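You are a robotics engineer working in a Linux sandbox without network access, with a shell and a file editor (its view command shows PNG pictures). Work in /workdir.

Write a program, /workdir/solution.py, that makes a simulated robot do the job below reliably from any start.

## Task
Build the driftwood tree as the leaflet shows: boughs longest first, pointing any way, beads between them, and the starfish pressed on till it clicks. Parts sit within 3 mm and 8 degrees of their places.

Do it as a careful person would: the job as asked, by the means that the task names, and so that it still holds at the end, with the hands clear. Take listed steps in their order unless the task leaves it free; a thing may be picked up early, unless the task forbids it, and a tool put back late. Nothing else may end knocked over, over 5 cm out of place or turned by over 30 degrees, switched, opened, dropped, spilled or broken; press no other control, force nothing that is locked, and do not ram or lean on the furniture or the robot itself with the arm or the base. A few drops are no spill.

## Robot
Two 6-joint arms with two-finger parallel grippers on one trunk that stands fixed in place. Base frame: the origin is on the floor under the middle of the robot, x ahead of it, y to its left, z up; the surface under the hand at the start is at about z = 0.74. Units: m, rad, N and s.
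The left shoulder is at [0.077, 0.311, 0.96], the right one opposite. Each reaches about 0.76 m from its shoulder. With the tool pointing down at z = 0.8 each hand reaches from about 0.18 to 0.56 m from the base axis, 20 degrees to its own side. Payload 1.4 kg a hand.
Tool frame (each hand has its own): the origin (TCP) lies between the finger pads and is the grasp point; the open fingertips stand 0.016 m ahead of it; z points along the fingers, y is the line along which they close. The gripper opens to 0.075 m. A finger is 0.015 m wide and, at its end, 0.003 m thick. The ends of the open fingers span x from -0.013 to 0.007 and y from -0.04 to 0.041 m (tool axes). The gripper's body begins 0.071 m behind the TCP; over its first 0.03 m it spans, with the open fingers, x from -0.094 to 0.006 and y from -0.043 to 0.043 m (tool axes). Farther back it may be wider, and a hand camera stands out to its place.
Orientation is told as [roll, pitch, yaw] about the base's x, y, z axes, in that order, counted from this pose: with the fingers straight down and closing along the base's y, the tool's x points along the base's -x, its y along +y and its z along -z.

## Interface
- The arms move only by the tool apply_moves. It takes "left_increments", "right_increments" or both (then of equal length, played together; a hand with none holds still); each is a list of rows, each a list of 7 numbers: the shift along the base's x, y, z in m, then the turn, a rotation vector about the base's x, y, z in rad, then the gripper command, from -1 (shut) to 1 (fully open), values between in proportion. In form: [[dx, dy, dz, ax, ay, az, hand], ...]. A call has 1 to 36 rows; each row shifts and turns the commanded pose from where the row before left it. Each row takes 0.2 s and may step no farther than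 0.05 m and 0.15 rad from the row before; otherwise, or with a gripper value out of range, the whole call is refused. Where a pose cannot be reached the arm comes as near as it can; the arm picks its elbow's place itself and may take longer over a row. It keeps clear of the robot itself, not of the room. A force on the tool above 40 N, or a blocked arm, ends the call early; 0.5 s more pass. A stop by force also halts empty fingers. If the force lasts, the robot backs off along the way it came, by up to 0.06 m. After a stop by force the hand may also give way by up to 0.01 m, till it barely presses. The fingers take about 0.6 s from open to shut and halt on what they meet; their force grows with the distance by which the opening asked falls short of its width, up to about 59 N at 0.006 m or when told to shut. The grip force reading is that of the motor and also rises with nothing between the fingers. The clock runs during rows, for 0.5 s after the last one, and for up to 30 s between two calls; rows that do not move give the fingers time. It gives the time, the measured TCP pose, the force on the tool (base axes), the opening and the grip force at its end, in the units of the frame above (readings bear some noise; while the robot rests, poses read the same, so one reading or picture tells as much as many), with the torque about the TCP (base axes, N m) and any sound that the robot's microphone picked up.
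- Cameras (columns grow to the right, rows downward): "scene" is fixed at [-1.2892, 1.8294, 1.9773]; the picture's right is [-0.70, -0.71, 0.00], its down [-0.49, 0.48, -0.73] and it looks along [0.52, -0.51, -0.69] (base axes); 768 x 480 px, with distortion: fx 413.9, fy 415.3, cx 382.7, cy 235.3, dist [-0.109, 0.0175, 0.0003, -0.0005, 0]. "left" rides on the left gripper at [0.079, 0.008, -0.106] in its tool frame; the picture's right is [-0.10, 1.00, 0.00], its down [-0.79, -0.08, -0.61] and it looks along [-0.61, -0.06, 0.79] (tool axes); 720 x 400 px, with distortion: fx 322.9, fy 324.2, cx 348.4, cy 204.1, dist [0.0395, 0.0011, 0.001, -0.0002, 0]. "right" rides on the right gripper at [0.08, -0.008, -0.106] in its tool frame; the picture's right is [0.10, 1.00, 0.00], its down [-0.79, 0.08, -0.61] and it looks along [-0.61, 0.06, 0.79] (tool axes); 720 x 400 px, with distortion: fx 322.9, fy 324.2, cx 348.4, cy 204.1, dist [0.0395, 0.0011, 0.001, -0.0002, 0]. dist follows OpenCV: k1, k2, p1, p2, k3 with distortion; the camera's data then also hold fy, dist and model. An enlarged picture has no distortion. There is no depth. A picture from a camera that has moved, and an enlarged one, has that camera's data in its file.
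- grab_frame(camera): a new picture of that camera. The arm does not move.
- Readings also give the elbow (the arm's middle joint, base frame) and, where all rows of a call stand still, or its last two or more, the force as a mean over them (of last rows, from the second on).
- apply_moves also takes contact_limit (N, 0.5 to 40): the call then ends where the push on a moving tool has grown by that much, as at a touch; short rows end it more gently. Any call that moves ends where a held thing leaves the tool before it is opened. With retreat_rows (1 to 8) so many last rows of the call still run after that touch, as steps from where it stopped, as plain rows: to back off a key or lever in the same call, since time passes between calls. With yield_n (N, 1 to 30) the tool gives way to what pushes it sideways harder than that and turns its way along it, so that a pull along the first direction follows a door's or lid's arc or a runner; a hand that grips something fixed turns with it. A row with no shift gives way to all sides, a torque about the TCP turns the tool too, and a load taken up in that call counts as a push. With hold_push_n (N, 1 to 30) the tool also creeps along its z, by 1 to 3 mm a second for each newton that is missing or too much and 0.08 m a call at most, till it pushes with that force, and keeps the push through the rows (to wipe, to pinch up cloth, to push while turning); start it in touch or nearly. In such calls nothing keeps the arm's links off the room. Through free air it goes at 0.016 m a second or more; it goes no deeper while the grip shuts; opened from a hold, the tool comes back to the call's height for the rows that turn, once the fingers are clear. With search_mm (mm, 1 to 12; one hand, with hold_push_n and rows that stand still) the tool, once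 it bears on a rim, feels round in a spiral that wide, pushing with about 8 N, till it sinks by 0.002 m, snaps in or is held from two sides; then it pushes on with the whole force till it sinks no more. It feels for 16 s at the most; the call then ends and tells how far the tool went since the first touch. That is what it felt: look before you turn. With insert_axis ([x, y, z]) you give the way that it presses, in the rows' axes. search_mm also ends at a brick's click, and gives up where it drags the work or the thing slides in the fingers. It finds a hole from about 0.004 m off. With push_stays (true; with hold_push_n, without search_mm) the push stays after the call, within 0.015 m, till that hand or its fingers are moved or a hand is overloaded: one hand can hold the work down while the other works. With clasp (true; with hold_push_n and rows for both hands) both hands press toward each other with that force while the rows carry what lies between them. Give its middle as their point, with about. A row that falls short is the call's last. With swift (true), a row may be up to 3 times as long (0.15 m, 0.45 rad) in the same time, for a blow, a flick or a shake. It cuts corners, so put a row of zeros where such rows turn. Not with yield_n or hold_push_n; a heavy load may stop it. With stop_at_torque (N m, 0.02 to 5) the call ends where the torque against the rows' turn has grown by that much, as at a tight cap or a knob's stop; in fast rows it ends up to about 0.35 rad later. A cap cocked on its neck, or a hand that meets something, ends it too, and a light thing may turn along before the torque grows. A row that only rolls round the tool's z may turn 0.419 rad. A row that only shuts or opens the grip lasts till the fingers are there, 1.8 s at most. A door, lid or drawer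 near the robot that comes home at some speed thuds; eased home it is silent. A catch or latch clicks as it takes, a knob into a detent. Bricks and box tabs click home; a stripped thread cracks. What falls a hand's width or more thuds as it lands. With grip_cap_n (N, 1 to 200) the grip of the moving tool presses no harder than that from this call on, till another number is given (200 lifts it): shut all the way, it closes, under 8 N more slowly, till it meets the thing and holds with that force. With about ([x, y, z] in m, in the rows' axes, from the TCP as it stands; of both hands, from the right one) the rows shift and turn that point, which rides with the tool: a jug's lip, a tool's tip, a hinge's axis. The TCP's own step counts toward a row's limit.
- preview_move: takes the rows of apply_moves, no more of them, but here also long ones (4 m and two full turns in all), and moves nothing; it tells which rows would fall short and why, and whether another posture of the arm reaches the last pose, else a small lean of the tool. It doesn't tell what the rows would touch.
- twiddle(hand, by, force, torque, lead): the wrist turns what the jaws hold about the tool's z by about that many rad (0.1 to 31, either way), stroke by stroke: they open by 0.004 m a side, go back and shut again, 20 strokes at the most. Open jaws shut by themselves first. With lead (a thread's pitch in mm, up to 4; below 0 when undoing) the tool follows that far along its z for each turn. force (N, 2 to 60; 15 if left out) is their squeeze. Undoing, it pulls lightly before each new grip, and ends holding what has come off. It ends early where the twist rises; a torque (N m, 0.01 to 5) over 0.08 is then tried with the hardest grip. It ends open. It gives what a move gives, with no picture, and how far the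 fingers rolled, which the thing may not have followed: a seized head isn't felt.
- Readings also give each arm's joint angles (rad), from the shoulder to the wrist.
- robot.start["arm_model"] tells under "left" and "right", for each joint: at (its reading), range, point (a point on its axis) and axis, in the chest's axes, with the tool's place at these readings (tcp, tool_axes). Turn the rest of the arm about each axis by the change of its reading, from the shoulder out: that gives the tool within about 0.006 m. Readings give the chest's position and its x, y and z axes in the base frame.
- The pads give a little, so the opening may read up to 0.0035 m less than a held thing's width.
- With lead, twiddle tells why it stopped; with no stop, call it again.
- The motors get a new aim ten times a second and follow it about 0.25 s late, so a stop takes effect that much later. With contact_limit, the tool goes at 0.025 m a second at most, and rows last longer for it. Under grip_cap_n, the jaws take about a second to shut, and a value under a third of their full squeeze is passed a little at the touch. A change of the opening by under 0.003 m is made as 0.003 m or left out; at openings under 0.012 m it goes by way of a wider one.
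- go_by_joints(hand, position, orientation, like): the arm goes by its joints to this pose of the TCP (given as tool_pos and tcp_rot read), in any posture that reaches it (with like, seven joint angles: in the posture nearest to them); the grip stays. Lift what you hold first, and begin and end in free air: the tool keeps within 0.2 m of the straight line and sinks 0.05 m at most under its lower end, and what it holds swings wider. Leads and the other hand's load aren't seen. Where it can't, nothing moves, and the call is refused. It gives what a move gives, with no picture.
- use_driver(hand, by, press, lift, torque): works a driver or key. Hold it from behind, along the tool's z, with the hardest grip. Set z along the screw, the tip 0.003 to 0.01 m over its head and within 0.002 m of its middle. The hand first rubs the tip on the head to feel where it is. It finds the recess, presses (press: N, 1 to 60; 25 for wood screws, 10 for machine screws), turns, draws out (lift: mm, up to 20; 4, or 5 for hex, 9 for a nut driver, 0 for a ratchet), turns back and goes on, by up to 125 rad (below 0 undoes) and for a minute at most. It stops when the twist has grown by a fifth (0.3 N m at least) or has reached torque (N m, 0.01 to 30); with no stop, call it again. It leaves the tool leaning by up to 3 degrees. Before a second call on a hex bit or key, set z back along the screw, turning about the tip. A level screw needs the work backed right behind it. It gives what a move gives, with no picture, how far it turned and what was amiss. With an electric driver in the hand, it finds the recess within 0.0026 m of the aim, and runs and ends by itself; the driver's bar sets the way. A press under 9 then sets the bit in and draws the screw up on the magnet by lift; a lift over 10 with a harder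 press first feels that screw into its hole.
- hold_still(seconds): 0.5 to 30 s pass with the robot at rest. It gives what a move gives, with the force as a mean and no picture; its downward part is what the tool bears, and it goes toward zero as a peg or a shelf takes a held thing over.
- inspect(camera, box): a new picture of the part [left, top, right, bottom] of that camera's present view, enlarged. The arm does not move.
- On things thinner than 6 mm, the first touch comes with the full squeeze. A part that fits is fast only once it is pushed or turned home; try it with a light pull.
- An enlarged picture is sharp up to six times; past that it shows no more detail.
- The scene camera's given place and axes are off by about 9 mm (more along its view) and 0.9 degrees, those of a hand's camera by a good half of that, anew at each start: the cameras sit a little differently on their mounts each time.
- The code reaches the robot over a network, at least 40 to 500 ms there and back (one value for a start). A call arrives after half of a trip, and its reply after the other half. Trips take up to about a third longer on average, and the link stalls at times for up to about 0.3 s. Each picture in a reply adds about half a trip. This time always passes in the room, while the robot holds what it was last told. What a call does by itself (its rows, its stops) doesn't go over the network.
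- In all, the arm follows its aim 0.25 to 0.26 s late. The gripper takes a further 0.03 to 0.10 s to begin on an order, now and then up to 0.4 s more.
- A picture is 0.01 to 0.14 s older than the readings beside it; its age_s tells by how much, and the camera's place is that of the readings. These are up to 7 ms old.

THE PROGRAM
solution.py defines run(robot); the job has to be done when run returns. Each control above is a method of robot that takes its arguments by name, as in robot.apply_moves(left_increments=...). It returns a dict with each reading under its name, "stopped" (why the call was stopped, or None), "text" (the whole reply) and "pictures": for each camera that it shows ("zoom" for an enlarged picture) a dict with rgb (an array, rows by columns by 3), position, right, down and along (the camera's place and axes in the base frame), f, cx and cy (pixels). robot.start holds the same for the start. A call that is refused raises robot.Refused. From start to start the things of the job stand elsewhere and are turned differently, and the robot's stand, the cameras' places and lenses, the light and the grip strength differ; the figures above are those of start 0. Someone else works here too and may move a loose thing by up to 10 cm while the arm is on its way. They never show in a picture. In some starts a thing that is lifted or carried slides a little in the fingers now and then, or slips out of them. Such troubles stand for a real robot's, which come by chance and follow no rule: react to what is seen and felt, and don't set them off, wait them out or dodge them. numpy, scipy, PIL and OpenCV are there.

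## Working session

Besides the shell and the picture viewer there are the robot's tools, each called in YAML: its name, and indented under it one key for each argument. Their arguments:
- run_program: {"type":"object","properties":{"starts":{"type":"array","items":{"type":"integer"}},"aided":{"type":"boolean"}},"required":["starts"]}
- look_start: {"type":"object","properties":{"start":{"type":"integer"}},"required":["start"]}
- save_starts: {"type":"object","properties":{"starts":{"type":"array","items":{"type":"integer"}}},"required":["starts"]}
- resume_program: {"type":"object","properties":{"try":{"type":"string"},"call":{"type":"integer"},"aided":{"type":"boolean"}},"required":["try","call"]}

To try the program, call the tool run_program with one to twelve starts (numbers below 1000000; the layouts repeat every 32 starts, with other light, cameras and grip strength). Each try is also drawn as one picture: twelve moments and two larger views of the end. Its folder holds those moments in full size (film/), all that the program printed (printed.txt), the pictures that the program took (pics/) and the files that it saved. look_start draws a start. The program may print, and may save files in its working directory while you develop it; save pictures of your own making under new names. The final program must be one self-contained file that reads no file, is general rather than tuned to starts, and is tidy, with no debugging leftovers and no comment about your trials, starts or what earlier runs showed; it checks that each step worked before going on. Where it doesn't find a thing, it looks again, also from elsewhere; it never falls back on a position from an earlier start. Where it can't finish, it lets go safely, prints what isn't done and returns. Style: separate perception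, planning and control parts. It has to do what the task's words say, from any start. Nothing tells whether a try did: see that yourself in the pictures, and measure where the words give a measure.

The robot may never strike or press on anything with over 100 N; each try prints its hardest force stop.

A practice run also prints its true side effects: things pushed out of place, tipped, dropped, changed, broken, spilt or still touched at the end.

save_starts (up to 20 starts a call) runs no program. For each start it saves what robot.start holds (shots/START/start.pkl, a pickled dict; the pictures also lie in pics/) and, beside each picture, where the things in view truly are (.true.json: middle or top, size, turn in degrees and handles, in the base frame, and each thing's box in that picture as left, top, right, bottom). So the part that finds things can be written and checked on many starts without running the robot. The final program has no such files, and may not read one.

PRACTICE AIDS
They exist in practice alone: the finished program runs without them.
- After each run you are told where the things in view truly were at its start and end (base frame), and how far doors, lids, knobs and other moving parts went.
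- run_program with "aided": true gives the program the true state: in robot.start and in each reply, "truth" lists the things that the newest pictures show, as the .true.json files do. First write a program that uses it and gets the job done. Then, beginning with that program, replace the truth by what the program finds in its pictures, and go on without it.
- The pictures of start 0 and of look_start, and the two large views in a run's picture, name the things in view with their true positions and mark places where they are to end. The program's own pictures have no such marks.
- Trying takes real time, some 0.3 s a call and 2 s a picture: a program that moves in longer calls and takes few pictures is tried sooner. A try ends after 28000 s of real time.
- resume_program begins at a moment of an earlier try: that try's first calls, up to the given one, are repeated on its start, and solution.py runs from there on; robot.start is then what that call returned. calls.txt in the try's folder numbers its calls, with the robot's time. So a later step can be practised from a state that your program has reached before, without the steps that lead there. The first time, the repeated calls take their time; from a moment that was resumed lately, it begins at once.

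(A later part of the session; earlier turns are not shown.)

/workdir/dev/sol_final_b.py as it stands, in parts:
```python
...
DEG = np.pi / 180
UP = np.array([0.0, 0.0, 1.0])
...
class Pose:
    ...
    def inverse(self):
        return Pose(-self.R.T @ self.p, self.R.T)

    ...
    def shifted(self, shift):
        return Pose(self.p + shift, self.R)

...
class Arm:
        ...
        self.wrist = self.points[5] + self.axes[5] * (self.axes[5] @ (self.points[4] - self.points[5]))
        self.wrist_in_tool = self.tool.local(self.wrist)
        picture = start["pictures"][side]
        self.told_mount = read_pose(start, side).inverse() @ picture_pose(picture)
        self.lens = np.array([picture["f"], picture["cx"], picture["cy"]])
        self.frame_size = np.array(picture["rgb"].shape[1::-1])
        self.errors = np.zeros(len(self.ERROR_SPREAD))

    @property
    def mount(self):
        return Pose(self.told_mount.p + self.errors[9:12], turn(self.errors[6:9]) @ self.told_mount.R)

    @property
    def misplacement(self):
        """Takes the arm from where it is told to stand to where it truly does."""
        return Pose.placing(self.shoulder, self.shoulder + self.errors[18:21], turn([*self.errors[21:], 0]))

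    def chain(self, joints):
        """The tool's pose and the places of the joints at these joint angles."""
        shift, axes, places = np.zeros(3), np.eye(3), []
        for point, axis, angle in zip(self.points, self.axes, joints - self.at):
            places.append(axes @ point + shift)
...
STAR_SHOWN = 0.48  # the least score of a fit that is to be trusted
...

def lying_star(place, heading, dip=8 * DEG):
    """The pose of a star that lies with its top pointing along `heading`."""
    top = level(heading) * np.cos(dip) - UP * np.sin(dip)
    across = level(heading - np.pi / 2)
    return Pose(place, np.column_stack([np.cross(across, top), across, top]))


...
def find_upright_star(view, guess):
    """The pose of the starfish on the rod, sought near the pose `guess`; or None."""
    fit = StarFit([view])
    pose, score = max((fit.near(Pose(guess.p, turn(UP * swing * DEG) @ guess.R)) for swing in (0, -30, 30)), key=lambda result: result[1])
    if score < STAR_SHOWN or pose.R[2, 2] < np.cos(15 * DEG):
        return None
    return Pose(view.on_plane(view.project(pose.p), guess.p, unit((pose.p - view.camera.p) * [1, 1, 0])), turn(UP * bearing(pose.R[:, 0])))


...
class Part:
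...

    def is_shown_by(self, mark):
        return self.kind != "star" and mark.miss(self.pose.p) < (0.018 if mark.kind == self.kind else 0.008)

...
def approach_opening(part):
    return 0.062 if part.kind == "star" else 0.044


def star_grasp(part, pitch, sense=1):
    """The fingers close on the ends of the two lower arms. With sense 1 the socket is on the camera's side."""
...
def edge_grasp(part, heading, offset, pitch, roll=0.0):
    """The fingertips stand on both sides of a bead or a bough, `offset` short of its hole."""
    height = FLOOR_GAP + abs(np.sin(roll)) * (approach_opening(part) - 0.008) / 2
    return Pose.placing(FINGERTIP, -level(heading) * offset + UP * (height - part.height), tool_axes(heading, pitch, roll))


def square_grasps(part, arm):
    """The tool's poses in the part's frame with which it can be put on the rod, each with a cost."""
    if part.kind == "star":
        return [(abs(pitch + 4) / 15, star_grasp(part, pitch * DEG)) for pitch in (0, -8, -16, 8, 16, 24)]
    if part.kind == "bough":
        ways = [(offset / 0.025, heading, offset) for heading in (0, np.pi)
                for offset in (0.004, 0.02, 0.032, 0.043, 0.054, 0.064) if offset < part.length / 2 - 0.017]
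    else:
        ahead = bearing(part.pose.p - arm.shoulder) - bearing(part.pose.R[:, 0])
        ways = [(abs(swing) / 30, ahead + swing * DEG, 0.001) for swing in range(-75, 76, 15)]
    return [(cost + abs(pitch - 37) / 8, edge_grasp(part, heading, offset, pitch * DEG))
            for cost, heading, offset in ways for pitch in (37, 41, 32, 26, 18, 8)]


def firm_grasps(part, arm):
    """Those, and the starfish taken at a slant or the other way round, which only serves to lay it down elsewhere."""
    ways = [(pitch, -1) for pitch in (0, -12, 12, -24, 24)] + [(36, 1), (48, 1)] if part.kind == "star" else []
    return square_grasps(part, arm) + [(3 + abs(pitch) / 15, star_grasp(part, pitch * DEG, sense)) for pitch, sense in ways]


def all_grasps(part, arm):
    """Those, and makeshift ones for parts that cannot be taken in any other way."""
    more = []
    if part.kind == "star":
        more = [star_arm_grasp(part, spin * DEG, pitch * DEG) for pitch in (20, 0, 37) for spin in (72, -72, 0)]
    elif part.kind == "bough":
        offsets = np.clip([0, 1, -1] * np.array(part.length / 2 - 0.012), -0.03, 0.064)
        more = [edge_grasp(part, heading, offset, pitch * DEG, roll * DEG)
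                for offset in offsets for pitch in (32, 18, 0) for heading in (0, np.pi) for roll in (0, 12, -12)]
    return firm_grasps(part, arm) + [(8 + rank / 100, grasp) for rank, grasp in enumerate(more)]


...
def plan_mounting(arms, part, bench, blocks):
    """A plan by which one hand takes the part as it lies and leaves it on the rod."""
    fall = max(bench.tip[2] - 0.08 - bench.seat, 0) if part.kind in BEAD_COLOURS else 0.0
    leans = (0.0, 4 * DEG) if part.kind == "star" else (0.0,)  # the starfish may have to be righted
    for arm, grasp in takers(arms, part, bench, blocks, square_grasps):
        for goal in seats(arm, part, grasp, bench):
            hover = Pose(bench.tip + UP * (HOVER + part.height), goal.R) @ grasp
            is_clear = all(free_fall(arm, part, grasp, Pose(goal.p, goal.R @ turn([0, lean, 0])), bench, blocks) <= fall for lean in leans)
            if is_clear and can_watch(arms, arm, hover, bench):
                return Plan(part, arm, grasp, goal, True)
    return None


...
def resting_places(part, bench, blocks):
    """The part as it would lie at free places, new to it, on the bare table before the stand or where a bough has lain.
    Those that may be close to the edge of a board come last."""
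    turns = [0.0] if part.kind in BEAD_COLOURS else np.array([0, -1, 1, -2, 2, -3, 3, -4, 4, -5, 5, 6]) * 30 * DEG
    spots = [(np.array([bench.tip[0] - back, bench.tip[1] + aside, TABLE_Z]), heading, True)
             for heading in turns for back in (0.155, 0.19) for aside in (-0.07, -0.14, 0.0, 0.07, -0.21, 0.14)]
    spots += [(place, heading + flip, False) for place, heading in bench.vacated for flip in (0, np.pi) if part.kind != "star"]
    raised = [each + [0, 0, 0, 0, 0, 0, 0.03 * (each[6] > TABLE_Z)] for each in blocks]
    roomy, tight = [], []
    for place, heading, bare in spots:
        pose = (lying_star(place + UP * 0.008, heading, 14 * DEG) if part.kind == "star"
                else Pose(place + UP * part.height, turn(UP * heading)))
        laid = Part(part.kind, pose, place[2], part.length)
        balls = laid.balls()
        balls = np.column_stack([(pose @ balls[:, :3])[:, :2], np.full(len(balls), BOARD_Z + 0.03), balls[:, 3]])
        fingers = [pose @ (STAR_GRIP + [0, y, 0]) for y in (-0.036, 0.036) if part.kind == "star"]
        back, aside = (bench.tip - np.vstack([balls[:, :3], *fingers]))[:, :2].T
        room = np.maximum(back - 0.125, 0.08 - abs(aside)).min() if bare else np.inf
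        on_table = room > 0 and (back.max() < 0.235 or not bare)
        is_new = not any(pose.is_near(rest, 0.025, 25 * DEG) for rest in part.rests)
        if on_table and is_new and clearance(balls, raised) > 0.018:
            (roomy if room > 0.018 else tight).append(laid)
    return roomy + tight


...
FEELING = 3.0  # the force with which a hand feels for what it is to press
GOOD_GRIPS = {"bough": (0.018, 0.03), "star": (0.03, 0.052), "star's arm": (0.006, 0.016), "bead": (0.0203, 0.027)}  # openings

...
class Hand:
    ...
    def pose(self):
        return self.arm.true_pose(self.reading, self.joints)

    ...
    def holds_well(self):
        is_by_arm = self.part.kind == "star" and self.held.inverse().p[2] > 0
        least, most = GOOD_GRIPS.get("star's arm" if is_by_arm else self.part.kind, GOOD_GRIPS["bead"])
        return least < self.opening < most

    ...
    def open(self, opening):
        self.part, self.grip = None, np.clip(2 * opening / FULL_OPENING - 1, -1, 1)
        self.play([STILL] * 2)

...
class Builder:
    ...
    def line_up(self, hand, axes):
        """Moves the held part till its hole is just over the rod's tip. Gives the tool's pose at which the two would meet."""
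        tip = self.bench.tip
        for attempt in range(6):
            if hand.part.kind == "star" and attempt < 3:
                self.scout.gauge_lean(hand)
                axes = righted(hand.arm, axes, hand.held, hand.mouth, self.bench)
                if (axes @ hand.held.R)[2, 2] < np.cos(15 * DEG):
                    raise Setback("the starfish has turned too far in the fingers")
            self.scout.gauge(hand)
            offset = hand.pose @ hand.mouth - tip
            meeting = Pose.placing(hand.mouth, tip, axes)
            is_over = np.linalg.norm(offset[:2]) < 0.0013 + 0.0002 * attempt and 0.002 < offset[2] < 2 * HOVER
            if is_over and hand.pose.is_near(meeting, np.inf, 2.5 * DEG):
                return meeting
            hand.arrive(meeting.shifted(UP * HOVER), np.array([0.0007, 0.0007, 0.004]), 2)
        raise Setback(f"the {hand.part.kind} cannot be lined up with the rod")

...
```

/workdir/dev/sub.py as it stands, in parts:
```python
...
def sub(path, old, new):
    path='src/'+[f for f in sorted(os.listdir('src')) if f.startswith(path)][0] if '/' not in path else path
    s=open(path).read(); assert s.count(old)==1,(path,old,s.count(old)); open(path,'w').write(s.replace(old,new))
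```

```bash
cd /workdir; cat src/e_plan.py; grep -n "class Sheet" -A60 src/b_views.py src/b_vheld.py src/a_base.py | cut -d- -f3- | head -90; cat dev/ld.py dev/dry.py dev/dry.sh dev/log.py dev/fake.py; ls runs | tail -30
```

```text
# ======================================================================================
# Planning: what is in the way, and ways round it
# ======================================================================================

def gaps(balls, blocks):
    """For each block, its smallest gap to these balls (x, y, z, radius)."""
    blocks = np.asarray(blocks)
    start, span = blocks[:, :2], blocks[:, 2:4] - blocks[:, :2]
    offsets = balls[:, None, :2] - start
    share = np.clip((offsets * span).sum(2) / np.maximum((span * span).sum(1), 1e-9), 0, 1)
    sideways = np.linalg.norm(offsets - share[..., None] * span, axis=2) - blocks[:, 4]
    upright = np.maximum(blocks[:, 5] - balls[:, 2:3], balls[:, 2:3] - blocks[:, 6])
    outside = np.hypot(np.maximum(sideways, 0), np.maximum(upright, 0))
    return np.min(outside + np.minimum(np.maximum(sideways, upright), 0) - balls[:, 3:], 0)


def clearance(balls, blocks):
    return gaps(balls, blocks).min()


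@functools.lru_cache(maxsize=None)
def finger_balls(opening):
    """Balls that fill the two fingers, in the tool's frame."""
    rows = []
    for depth in (0.002, 0.006, 0.012, 0.02, 0.03, 0.043, 0.058, 0.075):
        radius, z = 0.0015 + 0.16 * depth, FINGERTIP[2] - depth
        for y in (opening / 2 + radius, -opening / 2 - radius):
            rows.append(row_of_balls([0.006 - radius, y, z], [-0.005 - 0.8 * depth + radius, y, z], radius, 0.002 + 1.5 * radius))
    return np.vstack(rows)


BODY_BALLS = np.vstack([row_of_balls([x, -0.05, -0.087], [x, 0.05, -0.087], 0.016, 0.014) for x in (-0.079, -0.056, -0.032, -0.009)]
                       + [row_of_balls([-0.09, -0.04, -0.075], [-0.09, 0.04, -0.075], 0.004, 0.007),
                          row_of_balls([-0.044, 0, -0.12], [-0.044, 0, -0.17], 0.042, 0.03),
                          row_of_balls([0.0, 0, -0.135], [0.06, 0, -0.135], 0.02, 0.02)])


class Shape:
    """An arm with its hand and what that holds, as balls."""

    def __init__(self, arm, opening=FULL_OPENING, load=()):
        self.arm = arm
        self.fingers = finger_balls(round(opening, 3))
        self.body = np.vstack([BODY_BALLS, [*(arm.mount @ np.array([0, 0, -0.01])), 0.024]])
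        self.whole = np.vstack([self.fingers, self.body, *load])

    def at(self, pose, balls=None):
        balls = self.whole if balls is None else balls
        placed = np.column_stack([pose @ balls[:, :3], balls[:, 3]])
        joints = self.arm.joints_at(pose)
        if joints is None or balls is self.fingers:
            return placed
        elbow, wrist, motor = self.arm.chain(joints)[1][2:5]
        outward = unit(motor - pose @ self.arm.wrist_in_tool)
        return np.vstack([placed, row_of_balls(elbow, wrist, 0.04, 0.04), row_of_balls(motor, motor + 0.028 * outward, 0.036, 0.03)])

    def clears_trunk(self, pose):
        """The robot judges that by its readings."""
        return clearance(self.at(self.arm.reading_at(pose), self.body), TRUNK) > 0.006

    def blocks(self, pose, margin=0.0):
        coarse = np.vstack([self.whole[self.whole[:, 3] > 0.008], self.fingers[:8]])
        return [block(ball, ball, ball[3] + margin, ball[2] - ball[3] - margin, ball[2] + ball[3] + margin)
                for ball in self.at(pose, coarse)]


def joint_way(arm, start, goal, step=0.02):
    """Poses from `start` to `goal` along a straight line in joint angles, which keeps within their limits."""
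    first, last = arm.joints_at(start), arm.joints_at(goal)
    if first is None or last is None:
        return start.way_to(goal, step, 0.1)
    coarse = [arm.chain(joints)[0] for joints in np.linspace(first, last, 6)]
    pace = max(max(np.linalg.norm(b.p - a.p), np.linalg.norm(turn_between(a.R, b.R)) / 3) for a, b in zip(coarse, coarse[1:]))
    return [arm.chain(joints)[0] for joints in np.linspace(first, last, int(5 * pace / step) + 2)[1:-1]] + [goal]


def rest_pose(side):
    sense = 1 if side == "left" else -1
    return Pose(np.array([0.27, sense * 0.38, 1.03]), tool_axes(sense * 5 * DEG, 18 * DEG))


def detours(arm, pose):
    """Poses that an arm might pass on its way from or to this one."""
    back = unit((arm.shoulder - pose.p) * [1, 1, 0])
    shifts = [(0.05, 0, 0), (0.02, 0.07, 0), (0.12, 0.02, 0), (0.08, 0.12, 0), (max(1.06 - pose.p[2], 0.03), 0.1, 0)]
    shifts += [(rise, retreat, aside) for rise, retreat in ((0.03, 0), (0.12, 0), (0.2, 0.05), (0.03, 0.16)) for aside in (0.07, -0.07)]
    places = [pose.p + UP * rise + back * retreat + np.cross(UP, back) * aside for rise, retreat, aside in shifts]
    return ([Pose(place, pose.R) for place in places]
            + [Pose(place, tool_axes(bearing(place - arm.shoulder), 50 * DEG)) for place in places[2:]])


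def plan_route(shape, start, goal, blocks, trail, margin=0.02):
    """Legs that lead from `start` to `goal` clear of the blocks, if need be by poses of its trail; None if there are none."""
    arm = shape.arm
    margins = np.minimum(np.min([gaps(shape.at(pose), blocks) for pose in (start, goal)], 0) - 0.004, margin)

    def is_clear(pose):
        return np.all(gaps(shape.at(pose), blocks) > margins)

    @functools.cache
    def leg(first, last):
        way = joint_way(arm, stops[first], stops[last])
        return way if all(map(is_clear, way[::3] + way)) else None

    stops = [start, goal]
    if leg(0, 1):
        return [leg(0, 1)]
    stops += [pose for pose in (rest_pose(arm.side), *trail, *detours(arm, start), *detours(arm, goal))
              if arm.slack(pose) > 2 * DEG and is_clear(pose)]
    lengths = np.array([[np.linalg.norm(a.p - b.p) + 0.05 * np.linalg.norm(a.R - b.R) + 0.05 for b in stops] for a in stops])
    for _ in range(400):
        before, route = csgraph.dijkstra(lengths, indices=0, return_predecessors=True)[1], [1]
        while route[0] > 0:
            route.insert(0, before[route[0]])
        if route[0] < 0:
            break
        barred = next((pair for pair in zip(route, route[1:]) if not leg(*pair)), None)
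        if barred is None:
            return [leg(*pair) for pair in zip(route, route[1:])]
        lengths[barred] = lengths[barred[::-1]] = np.inf
    return None


def watch_posts(arm, tip, blocks):
    """Poses within reach and clear of the blocks whose camera sees the rod's tip from below, from one side to the other."""
    shape, posts = Shape(arm), []
    for heading in bearing(tip - arm.shoulder) + np.arange(-7, 8) * 10 * DEG:
        poses = (arm.aimed(tip, heading, -elevation * DEG, distance, below * DEG)
                 for elevation, distance, below in ((22, 0.24, 16), (22, 0.28, 0), (22, 0.33, 0), (19, 0.3, -12)))
        posts += itertools.islice((pose for pose in poses if arm.slack(pose) > 4 * DEG and clearance(shape.at(pose), blocks) > 0.025), 1)
    return posts


def viewpoint(arm, target, heading, elevation, distance, blocks):
    """A pose within reach and clear of the blocks whose camera sees `target` as nearly as may be this way."""
    shape = Shape(arm)
    changes = itertools.product((0, -1, 1, -2, 2, -3, 3, -4, 4), (0, -1, 1, -2, 2, -3, -4, -5), (0, 1, 2, 3, 4))
    for swing, rise, back in sorted(changes, key=lambda change: np.linalg.norm(change)):
        steepness = abs(elevation) + rise * 6 * DEG
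        pose = arm.aimed(target, heading + swing * 9 * DEG, np.copysign(steepness, elevation), distance + back * 0.03)
        if (steepness > 15 * DEG and arm.slack(pose) > 4 * DEG and clearance(shape.at(pose), blocks) > 0.025
                and shape.clears_trunk(pose) and clearance(row_of_balls(pose @ arm.mount.p, target, 0.01, 0.02), TRUNK) > 0):
            return pose
    return None
src/b_views.py:73:class Sheet:
    """A view redrawn to scale on a rectangle in space, whose rows follow one another along `down`."""

    def __init__(self, view, centre, down, right, half, step, hidden=None):
        self.centre, self.down, self.right, self.step = centre, down, right, step
        self.middle = np.round(np.array(half) / step).astype(int)
        self.u, self.v = (np.arange(-count, count + 1) * step for count in self.middle)
        self.points = centre + self.u[:, None, None] * down + self.v[None, :, None] * right
        pixels = view.project(self.points).astype(np.float32)
        tones, excess = view.tones(), step * view.f / np.linalg.norm(centre - view.camera.p)
        self.tones = cv2.remap(blurred(tones, 0.4 * excess) if excess > 1.5 else tones, pixels, None,
                               cv2.INTER_LINEAR, borderMode=cv2.BORDER_REPLICATE)
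        clear = ~view.covered(view.own_hand() if hidden is None else hidden)
        self.seen = cv2.remap(clear.astype(np.uint8), pixels, None, cv2.INTER_NEAREST) > 0

    @staticmethod
    def flat(view, centre, half, step, heading=0.0):
        return Sheet(view, centre, level(heading), level(heading + np.pi / 2), half, step)

    def place(self, row, column):
        return self.centre + ((row - self.middle[0]) * self.down + (column - self.middle[1]) * self.right) * self.step

    def well_seen(self, margin):
        """Where all within `margin` is in plain sight."""
        return cv2.distanceTransform(np.pad(self.seen, 1).astype(np.uint8), cv2.DIST_L2, 3)[1:-1, 1:-1] * self.step > margin

    def peaks(self, response, threshold, spacing):
        """The local maxima of a response, as (row, column) between the pixels."""
        highest = ndimage.maximum_filter(response, int(spacing / self.step) | 1)
        found = np.argwhere(((response == highest) & (response > threshold))[1:-1, 1:-1]) + 1
        return [(i + peak_offset(response[i - 1:i + 2, j]), j + peak_offset(response[i, j - 1:j + 2])) for i, j in found]


def find_fingertips(views):
    """The pixels of the two open fingertips in whole pictures taken before different backgrounds."""
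    tones = [blurred(view.tones(), 0.5) for view in views]
    warmth = [1.4 * image[..., 0] - image[..., 2] - 0.4 * np.median(image[:len(image) // 3, :, 0]) for image in tones]
    backdrop = np.max(warmth, 0).astype(np.float32)
    view, zoom, tips = views[0], 4, []
    for sense in (-1, 1):
        expected = view.project(view.tool @ (FINGERTIP + [0, sense * view.opening / 2, 0])).round().astype(int)
        left, top = expected - [45, 65]
        window = cv2.resize(backdrop[top:top + 150, left:left + 90], None, fx=zoom, fy=zoom, interpolation=cv2.INTER_CUBIC)
        dark = window < (np.percentile(window[-10 * zoom:], 30) + np.median(window[:50 * zoom])) / 2
        labels = cv2.connectedComponents(dark.astype(np.uint8))[1]
        rooted = labels[-1][labels[-1] > 0]
        if not len(rooted):
            raise Setback("a fingertip is not to be seen")
        rows, columns = np.nonzero(labels == np.bincount(rooted).argmax())
        end = rows < rows.min() + 2 * zoom
        tips.append((np.array([columns[end].mean(), rows.min() - 0.5]) + 0.5) / zoom - 0.5 + [left, top])
    return np.array(tips)


def find_stone(views):
    """The middle of the stand's stone: a grey patch with warm-coloured table all round it."""
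    step, scores = 0.004, []
    radius = np.hypot(*np.mgrid[-25:26, -25:26]) * step
    for view in views:
        sheet = Sheet.flat(view, np.array([0.45, 0.0, STONE_Z - 0.01]), (0.32, 0.55), step)
        seen = sheet.seen.astype(np.float32)
import pickle,glob,sys,os
sys.path.insert(0,'/workdir/dev')
for _f in sorted(glob.glob('/workdir/src/*.py')): exec(compile(open(_f).read(),_f,'exec'))
from mont import mont
np.set_printoptions(linewidth=200,suppress=True,precision=4)
STARTS=[0,2,3,4,5,6,9,11,14,16,17,19]
def load(s):
    run=f'/workdir/runs/009_start{s}'; d=pickle.load(open(run+'/log.pkl','rb')); files=sorted(glob.glob(run+'/pics/*zoom.png'))
    arms={k:Arm(d['start'],k) for k in SIDES}; V=[]
    for f,v in zip(files,d['views']):
        w=View(dict(v['pic'],rgb=cv2.imread(f)[...,::-1].copy()),arms[v['side']],v['joints'],v['opening']); w.tag=v['tag']; w.side=v['side']; w.truth=v['truth']; w.box=v['box']; w.other=v['other']; V.append(w)
    return d,arms,V
def bgr(v): return np.ascontiguousarray(v.rgb[...,::-1])
def loadgt(s):
    d,arms,V=load(s); G=pickle.load(open('/workdir/dev/gtcal.pkl','rb'))
    for k in SIDES: arms[k].errors=np.r_[G[s,k],np.zeros(len(arms[k].errors)-12)]
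    for v in V: v.update()
    return d,arms,V
def runload(run,final=True):
    run=run if '/' in run else '/workdir/runs/'+run
    d=pickle.load(open(run+'/log.pkl','rb')); files=sorted(glob.glob(run+'/pics/*zoom.png'),key=lambda f:int(os.path.basename(f).split('_')[0]))[-len(d['views']):]
    arms={k:Arm(d['start'],k) for k in SIDES}; V=[]
    for v in d['views']:
        if final and len(v['errors'])==len(Arm.ERROR_SPREAD): arms[v['side']].errors=v['errors'].copy()
    for i,(f,v) in enumerate(zip(files,d['views'])):
        w=View(dict(v['pic'],rgb=cv2.imread(f)[...,::-1].copy()),arms[v['side']],v['joints'],v['opening']); w.n=i
        for k in('who','side','truth','call','points'): setattr(w,k,v[k])
        V.append(w)
    return d,arms,V
def dot(im,p,c=(0,0,255),r=3,t=None):
    q=tuple(int(round(x)) for x in np.clip(p,-1e4,1e4)); cv2.circle(im,q,r,c,1)
    if t: cv2.putText(im,str(t),(q[0]+6,q[1]-4),0,.45,c,1)

import types
_m = types.ModuleType('sol'); sys.modules['sol'] = _m
for _k, _v in list(globals().items()):
    if isinstance(_v, type): setattr(_m, _k, _v)
def views(run):
    """views of a run, with the errors as they were at the end"""
    run=run if '/' in run else '/workdir/runs/'+run
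    d=pickle.load(open(run+'/log.pkl','rb')); files=sorted(glob.glob(run+'/pics/*zoom.png'),key=lambda f:int(os.path.basename(f).split('_')[0]))[-len(d['views']):]; V=[]
    for i,(f,v) in enumerate(zip(files,d['views'])):
        w=View(dict(v['pic'],rgb=cv2.imread(f)[...,::-1].copy()),v['arm'],v['joints'],v['opening']); w.n=i
        for k in v:
            if k not in ('pic','arm','joints','opening'): setattr(w,k,v[k])
        V.append(w)
    return V
def state(path):
    u = pickle.Unpickler(open(path if path[0]=='/' else '/workdir/runs/'+path, 'rb')); u.persistent_load = lambda k: None
    return u.load()
"""kinematic dry run of the whole job; usage: dry.py "range(..)" (seed%20 = layout; seeds>=20 are shuffled and disturbed)"""
exec(open('/workdir/dev/p1.py').read().split("def sim")[0])
import types, collections
VERB=len(sys.argv)>2; LOG=[]
def L(*a):
    if VERB: print(*a)
def tr(): pass
def inventory(b): pass
def save(b): pass
class R:
    class Refused(Exception): pass
def _init(s,robot,side):
    s.robot,s.side=robot,side; s.arm=Arm(robot.start,side); s.other=None; s.part=s.held=None; s.opening=.075; s._p=rest_pose(side); s.hindrance=None; s.trail=collections.deque(maxlen=5); s.reply={"stopped":None}
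Hand.__init__=_init; Hand.pose=property(lambda s:s._p)
N=collections.Counter()
def _follow(s,*legs,**k): s._p=legs[-1][-1].shifted(rnd.normal(0,.0004,3)); N['mv']+=1; return True
Hand.follow=_follow
def _open(s,o): s.part=None; s.opening=o
def _close(s,part,f): s.part,s.held,s.opening=part,s.pose.inverse()@part.pose,.038 if part.kind=='star' else .022; s.grasp=s.held.inverse()
Hand.open=_open; Hand.close_on=_close; Hand.press=lambda s,f:(True,True)
class Vw:
    def __init__(s,h): s.camera=h.pose@h.arm.mount
def _look(s,points=None): N['pic']+=1; s.last=Vw(s); return s.last
Hand.look=_look
_la=Crew.look_at
def _lat(s,hand,*a):
    v=_la(s,hand,*a)
    if v is None: LOG.append('noview:'+sys._getframe(1).f_code.co_name[:9]+':'+sys._getframe(2).f_code.co_name[:6])
    return v
Crew.look_at=_lat
_tv=Crew._travel
def _trav(s,hand,goal):
    blocks=hand.other.shape.blocks(hand.other.pose,0.02); p0=hand.pose
    ok=_tv(s,hand,goal)
    if not ok and clearance(hand.shape.at(goal),blocks)>=.025:
        LOG.append('route%d%s'%(len(s.bench.tree),hand.side[0])); FAILS.append((hand.shape,p0,goal,blocks+s.bench.blocks(rod_margin=.02)))
    return ok
Crew._travel=_trav; FAILS=[]
Scout.sight=lambda s,part,view: view is not None
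def _pl(*a):
    part,views=a[-2:]; part.certain=len(list(itertools.islice(views,3)))>1
    if part.kind=='star' and getattr(part,'moved',0): part.pose=lying_star(np.array([*part.pose.p[:2],.7475])+[*rnd.normal(0,.003,2),0],bearing(part.pose.R[:,2]),14*DEG); part.pose=Pose(part.pose.p,part.pose.R@turn(UP*rnd.choice([-10,10])*DEG)); part.moved=0; part.floor=TABLE_Z
Scout._place_hole=_pl; Scout._place_star=staticmethod(_pl)
Scout.search=lambda s,h,f: False
def _g(s,hand):
    ray=unit(s.bench.tip-hand.other.look().camera.p); right=unit(np.cross(ray,UP)); N['gauge']+=1; RAYS.append(bearing(ray))
    return [(right,0),(.6*np.cross(right,ray),0)]
def _gl(hand):
    N['lean']+=1; g=hand.pose@hand.held
    if N['lean']>1: LOG.append('lean%.0f'%(np.arccos(min(g.R[2,2],1))/DEG))
    else: hand.held=Pose.placing(UP*SOCKET_MOUTH,hand.mouth,hand.held.R@turn(np.array([rnd.choice([-5,5]),rnd.choice([-3,3]),0])*DEG))
Scout.gauge_lean=staticmethod(_gl)
RAYS=[]; _ga=Scout.gauge
def _gau(s,hand):
    RAYS.clear(); _ga(s,hand); sp=np.ptp(RAYS)/DEG
    if sp<45: LOG.append('span%d%s:%.0f'%(len(s.bench.tree),hand.side[0],sp))
Scout.gauge=_gau
Scout._gauge=_g
class RodSight:
    found=True
    def __init__(s,*a): pass
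    def foot(s,low): return low+.028
find_upright_star=lambda v,g:g
Scout.locate_rod=lambda s: setattr(s.bench,'tip_certain',True)
def free_at(b,part,pose):
    q=replace(part,pose=pose); balls=q.balls(); balls=np.column_stack([(pose@balls[:,:3])[:,:2],np.full(len(balls),.755),balls[:,3]])
    return clearance(balls,b.blocks([part])[2:4]+[x for p in b.parts if p is not part for x in p.blocks()])>.002 and balls[:,0].min()>.24
def shove(b,part,far,spin):
    for _ in range(30):
        d=level(rnd.uniform(0,7))*rnd.uniform(.3,1)*far; pose=Pose(part.pose.p+d,turn(UP*rnd.uniform(-spin,spin))@part.pose.R)
        if free_at(b,part,pose): part.pose=pose; LOG.append('<%s %s>'%(part.kind,(pose.p-b.tip)[:2].round(2))) if far>.05 else 0; return
def dry(seed):
    global rnd
    rnd=np.random.default_rng(seed); s=seed%20; arms,b,B=lay(s); r=R(); r.start=pickle.load(open(f'/workdir/shots/{s}/start.pkl','rb')); LOG.clear(); N.clear()
    bl=Builder(r); bl.bench.__dict__.update(b.__dict__); b=bl.bench; b.tip_certain=bl.surveyed=True
    b.wanted=lambda: [p for p in b.parts if p is B[len(b.tree)//2]] if len(b.tree)%2==0 else [p for p in b.parts if p.kind==b.next_kind]
    when=-1
    if seed>=20:
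        shove(b,[p for p in b.parts if p.kind=='star'][0],.025,np.pi); when=rnd.integers(0,32)
    ch=bl.choose
    def choose():
        nonlocal when
        if len(b.tree)==when: when=-1; shove(b,b.parts[rnd.integers(len(b.parts))],.1,.5)
        p=ch()
        p.part.moved=not p.on_rod
        if not p.on_rod: LOG.append('(relay %s@%d%s)'%(p.part.kind,len(b.tree),' ROT' if p.part.kind=='star' and abs(p.grasp.R[2,1])>.3 else ''))
        return p
    bl.choose=choose
    def attempt(a):
        try: a()
        except Setback as e: LOG.append('!%d %s'%(len(b.tree),str(e)[-28:]))
    bl.attempt=attempt; t0=time.time(); bl.build(); bl.clear_away()
    o=[k if len(g)==1 else '%s*%d'%(k,len(g)) for k,g in ((k,list(g)) for k,g in itertools.groupby(LOG))]
    print(seed,'OK' if bl.clicked else 'FAIL',N['gauge'],'%.0fs'%(time.time()-t0),' '.join(o)[:200],flush=True)
    return bl
if __name__=='__main__':
    for seed in eval(sys.argv[1]): dry(seed)
#!/bin/bash
# dry.sh from to
cd /workdir; export OMP_NUM_THREADS=1
python3 dev/dry.py "range($1,$2,2)" > /tmp/a.txt 2>&1 &  python3 dev/dry.py "range($1+1,$2,2)" > /tmp/b.txt 2>&1; wait; cat /tmp/a.txt /tmp/b.txt | sort -n | cut -c1-${W:-170}


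# ---- development tail ----
import pickle, sys, time, traceback
np.set_printoptions(linewidth=220, suppress=True, precision=4)
_V = []; _LOG = open('log.txt', 'w'); _N = [0]; _T0 = time.process_time()
def L(*a): print('[%d]' % _N[0], *a, file=_LOG, flush=True)
def _who(k=2):
    f = sys._getframe(k); o = []
    while f and len(o) < 5:
        if f.f_code.co_name not in ('<listcomp>', '<genexpr>', '<lambda>'): o.append(f.f_code.co_name)
        f = f.f_back
    return o
class _Rec:
    def __init__(s, r): s.r = r; s.start = r.start; s.Refused = r.Refused; s.last = None
    def __getattr__(s, n):
        def f(**kw):
            r = getattr(s.r, n)(**kw); _N[0] += 1; s.last = r
            if n == 'apply_moves':
                k = 'left' if 'left_increments' in kw else 'right'; rows = np.array(kw[k + '_increments'])
                odd = [l[:170] for l in r['text'].split('\n') if not l.startswith(('stops so far', 'clock', 'left_', 'right_', 'chest', 'left joints', 'right joints', 'truth')) and l.strip()]
                L(' mv', k[0], len(rows), '/'.join(w for w in _who() if w not in ('play', 'follow', 'move'))[:40], 'd', (rows[:, :3].sum(0) * 1e3).round(1), 'p', r[k + '_tool_pos'], 'F', r[k + '_contact_force'], 'w', r[k + '_gripper_width'], r[k + '_gripper_force'], *odd)
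            return r
        return f
_look = Hand.look
def _lk(self, points=None):
    v = _look(self, points); r = self.robot.last; v.n = len(_V)
    _V.append(dict(side=self.side, who=_who(), call=_N[0], pic={a: b for a, b in r['pictures']['zoom'].items() if a != 'rgb'}, joints=v.joints, opening=v.opening, errors=self.arm.errors.copy(), arm=self.arm, truth=r.get('truth'), points=points))
    L(' pic', v.n, self.side[0], '/'.join(_who()[:3]))
    return v
Hand.look = _lk
import types
_m = types.ModuleType('sol'); sys.modules['sol'] = _m
for _k, _v in list(globals().items()):
    if isinstance(_v, type) and _v.__module__ == Pose.__module__ and _v is not Pose: _v.__module__ = 'sol'; setattr(_m, _k, _v)
Pose.__module__ = 'sol'; _m.Pose = Pose
class _P(pickle.Pickler):
    def persistent_id(s, o): return 'robot' if isinstance(o, _Rec) else None
def save(b):
    m = b.mishaps; b.mishaps = None
    with open('state_%d.pkl' % _N[0], 'wb') as f: _P(f).dump(b)
    b.mishaps = m
    L('saved', _N[0])
def load(robot, path):
    u = pickle.Unpickler(open(path, 'rb')); u.persistent_load = lambda k: robot
    _N[0] = int(path.rsplit('_', 1)[1][:-4]); b = u.load(); robot.last = robot.start
    b.mishaps = (Setback, robot.Refused, np.linalg.LinAlgError)
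    for h in b.crew.hands: h._note(robot.start); h.trail=collections.deque(maxlen=5)
    return b
def inventory(b):
    L('tip', b.bench.tip)
    for p in b.bench.parts: L('  ', p.kind, p.pose.p, '%.0f' % (bearing(p.pose.R[:, 0]) / DEG), 'floor %.4f' % p.floor, len(p.marks), '%.3f' % p.length, (np.array(p.reaches) * 2e3).round())
_run = globals().get('run')
def run(robot):
    rec = _Rec(robot); extra = {}
    try: (globals().get('dev_run') or _run)(rec)
    except Exception: L(traceback.format_exc()); print(traceback.format_exc()[-700:])
    st = dict(robot.start); st['pictures'] = {k: {a: (b if a != 'rgb' else np.zeros(b.shape[:2] + (0,))) for a, b in v.items()} for k, v in st.get('pictures', {}).items()}
    pickle.dump(dict(start=st, views=_V), open('log.pkl', 'wb')); L('cpu', time.process_time() - _T0)
def tr():
    T = _V[-1]['truth'] or []
    L('   truth', *[(t['name'].split()[-1], t['centre'], t['yaw'], t['tilt']) for t in T if t['centre'][2] > 0.765 and (t['centre'][2] >= max(u['centre'][2] for u in T if 'stand' not in u['name']) or 'stand' in t['name'] and t['tilt'])])

def fake_tree(b):
    for k in range(15):
        p=Part(ORDER[k],None,length=BOUGH_LENGTHS[k//2] if k%2==0 else .03); p.pose=Pose(b.bench.rod(b.bench.seat+p.height),turn(UP*(-.4+.8*(k%3==0)))); b.bench.tree.append(p)
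def st():
    for t in _V[-1]['truth'] or []:
        if 'star' in t['name'] or 'stand' in t['name']: L('   truth',t['name'][:5],t['centre'],t['yaw'],t['tilt'])
def pose_s(p): return '%s z%s x%s'%(p.p.round(4),p.R[:,2].round(3),p.R[:,0].round(2))
050_start110
051_start76
052_start76
053_start101
053_start102
053_start104
053_start105
053_start106
053_start108
053_start110
053_start96
053_start98
053_start99
054_start20
054_start21
054_start22
054_start23
054_start24
054_start25
055_start20
055_start23
056_start23
057_start109
057_start23
058_start26
058_start27
058_start28
058_start29
058_start30
058_start31
```

run_program:
  starts: []

```text
refused: 1 to 12 whole numbers below 1000000
```

```bash
cd /workdir; cp -r src dev/src_final_b; cat dev/sub.py; cat dev/p1.py | head -40; cat dev/s.sh dev/v.py; python - <<'E'
exec(open('/workdir/dev/sub.py').read())
sub('b_ws','''def lying_star(place''','''def is_upright(star):
    return star.R[2, 2] > np.cos(15 * DEG)


def lying_star(place''')
sub('b_ws','''    if score < STAR_SHOWN or pose.R[2, 2] < np.cos(15 * DEG):
''','''    if score < STAR_SHOWN or not is_upright(pose):
''')
sub('d_','''    def is_shown_by(self, mark):''','''    @property
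    def lies_flat(self):
        """Whether this is the starfish and it does not stand on its socket."""
        return self.kind == "star" and not is_upright(self.pose)

    def is_shown_by(self, mark):''')
sub('f_','''    return 0.062 if part.kind == "star" else 0.044''','''    return 0.062 if part.lies_flat else 0.044''')
sub('f_','''    """The fingertips stand on both sides of a bead or a bough, `offset` short of its hole."""''','''    """The fingertips stand on both sides of a bead, a bough or a standing socket, `offset` short of its hole."""''')
sub('f_','''    if part.kind == "star":
        return [(abs(pitch + 4) / 15, star_grasp(part, pitch * DEG)) for pitch in (0, -8, -16, 8, 16, 24)]
    if part.kind == "bough":''','''    if part.lies_flat:
        return [(abs(pitch + 4) / 15, star_grasp(part, pitch * DEG)) for pitch in (0, -8, -16, 8, 16, 24)]
    rise = UP * 0.003 * (part.kind == "star")
    if part.kind == "star":  # the fingers pass before and behind its arms
        ways = [(abs(swing) / 10, (heading + swing) * DEG, 0.002) for heading in (90, -90) for swing in (0, 10, -10)]
    elif part.kind == "bough":''')
sub('f_','''edge_grasp(part, heading, offset, pitch * DEG))
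            for cost''','''edge_grasp(part, heading, offset, pitch * DEG).shifted(rise))
            for cost''')
sub('f_','''[(36, 1), (48, 1)] if part.kind == "star" else []''','''[(36, 1), (48, 1)] if part.lies_flat else []''')
sub('f_','''    more = []
    if part.kind == "star":''','''    more = []
    if part.lies_flat:''')
sub('f_','''if part.kind == "star" else (0.0,)  #''','''if part.lies_flat else (0.0,)  #''')
sub('f_','''heading, 14 * DEG) if part.kind == "star"
''','''heading, 14 * DEG) if part.lies_flat
''')
sub('f_','''for y in (-0.036, 0.036) if part.kind == "star"]''','''for y in (-0.036, 0.036) if part.lies_flat]''')
sub('g_','''        is_by_arm = self.part.kind == "star" and self.held.inverse().p[2] > 0
        least, most = GOOD_GRIPS.get("star's arm" if is_by_arm else self.part.kind, GOOD_GRIPS["bead"])
''','''        gripped = "bough" if self.part.kind == "bough" else "bead or socket"
        if self.part.lies_flat:
            gripped = "one arm" if self.held.inverse().p[2] > 0 else "two arms"
        least, most = GOOD_GRIPS[gripped]
''')
sub('g_','''"star": (0.03, 0.052), "star's arm": (0.006, 0.016), "bead": (0.0203, 0.027)}''','''"two arms": (0.03, 0.052), "one arm": (0.006, 0.016), "bead or socket": (0.0203, 0.027)}''')
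sub('i_','''if hand.part.kind == "star" and attempt < 3:''','''if hand.part.lies_flat and attempt < 3:''')
E
```

```text
import os; os.chdir('/workdir')
def sub(path, old, new):
    path='src/'+[f for f in sorted(os.listdir('src')) if f.startswith(path)][0] if '/' not in path else path
    s=open(path).read(); assert s.count(old)==1,(path,old,s.count(old)); open(path,'w').write(s.replace(old,new))
exec(open('/workdir/dev/ld.py').read())
import time
LAY=pickle.load(open('/workdir/dev/lay.pkl','rb'))
def lay(s):
    st=pickle.load(open(f'/workdir/shots/{s}/start.pkl','rb')); arms=[Arm(st,k) for k in SIDES]; P=[]
    for t in LAY[s]:
        c=np.array(t['centre']); k=t['name']
        if 'star' in k:
            hd=(t['yaw']-90)*DEG; fl=.748 if c[2]>.7535 else .74; p=lying_star(c+[0,0,.003],hd,(t['tilt']-90)*DEG); P.append(Part('star',Pose(p.p,p.R@turn([0,0,(10 if t['tilt']>100 else 17)*DEG])),fl))
        elif 'bough' in k: P.append(Part('bough',Pose(c+[0,0,.007],turn([0,0,t['yaw']*DEG])),length=t['size'][0]))
        else: P.append(Part(k.split()[0],Pose(c+[0,0,.006],np.eye(3))))
    B=sorted([p for p in P if p.kind=='bough'],key=lambda p:-p.length); m=(B[-1].pose.p+B[-2].pose.p)/2
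    b=Bench(); b.tip=np.array([m[0]-.093,m[1],ROD_TOP]); b.parts=P
    return arms,b,B
def sim(arms,b,B):
    o=[]; b.wanted=lambda: [B[len(b.tree)//2]] if len(b.tree)%2==0 else [p for p in b.parts if p.kind==b.next_kind]
    while len(b.tree)<16 and len(o)<24:
        pl=plan_next(arms,b)
        if not pl: return o+['--',b.next_kind]
        part=pl.part
        if part.kind=='bough': b.vacated.append((part.pose.p-UP*part.height,bearing(part.pose.R[:,0])))
        part.pose=pl.goal
        if pl.on_rod: b.parts.remove(part); b.tree.append(part); o.append(pl.arm.side[0].upper())
        else: part.floor=TABLE_Z if part.kind=='star' else pl.goal.p[2]-part.height; o.append('(%s %s %s %.0f)'%(part.kind,pl.arm.side[0],(pl.goal.p-b.tip)[:2].round(2),bearing(pl.goal.R[:,2 if part.kind=='star' else 0])/DEG))
    return o+['' if len(b.tree)==16 else 'LOOP']
if __name__=='__main__':
  for s in eval(sys.argv[1]):
    arms,b,B=lay(s); t0=time.time(); o=sim(arms,b,B)
    print(s,b.tip[:2].round(2),''.join(o),'%.0fs'%(time.time()-t0))
#!/bin/bash
# s.sh RUN [from call] [to call]: the log without moves and pictures, but with stops and sounds
awk -v a=${2:-0} -v b=${3:-99999} '{n=substr($1,2)+0; if ($1 !~ /^\[/ || (n>=a && n<=b)) print}' /workdir/runs/$1/log.txt | grep -v " pic " | awk '!/ mv / || /stopped|heard|left the/' | cut -c1-${W:-210}
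exec(open('/workdir/dev/ld.py').read())
V=views(sys.argv[1]); cols=int(sys.argv[2]); sc=float(sys.argv[3]); I=eval(sys.argv[4]) if len(sys.argv)>4 else range(len(V)); ims=[]
for i in I:
    im=bgr(V[i]).copy()
    for p,c in getattr(V[i],'dots',[]): dot(im,p,c,4)
    cv2.putText(im,'%d %s %s'%(i,V[i].side[0],V[i].who[0]),(5,20),0,.7,(0,0,255),2); ims.append(im)
mont(ims,cols,'/workdir/pics/a.png',sc)
```

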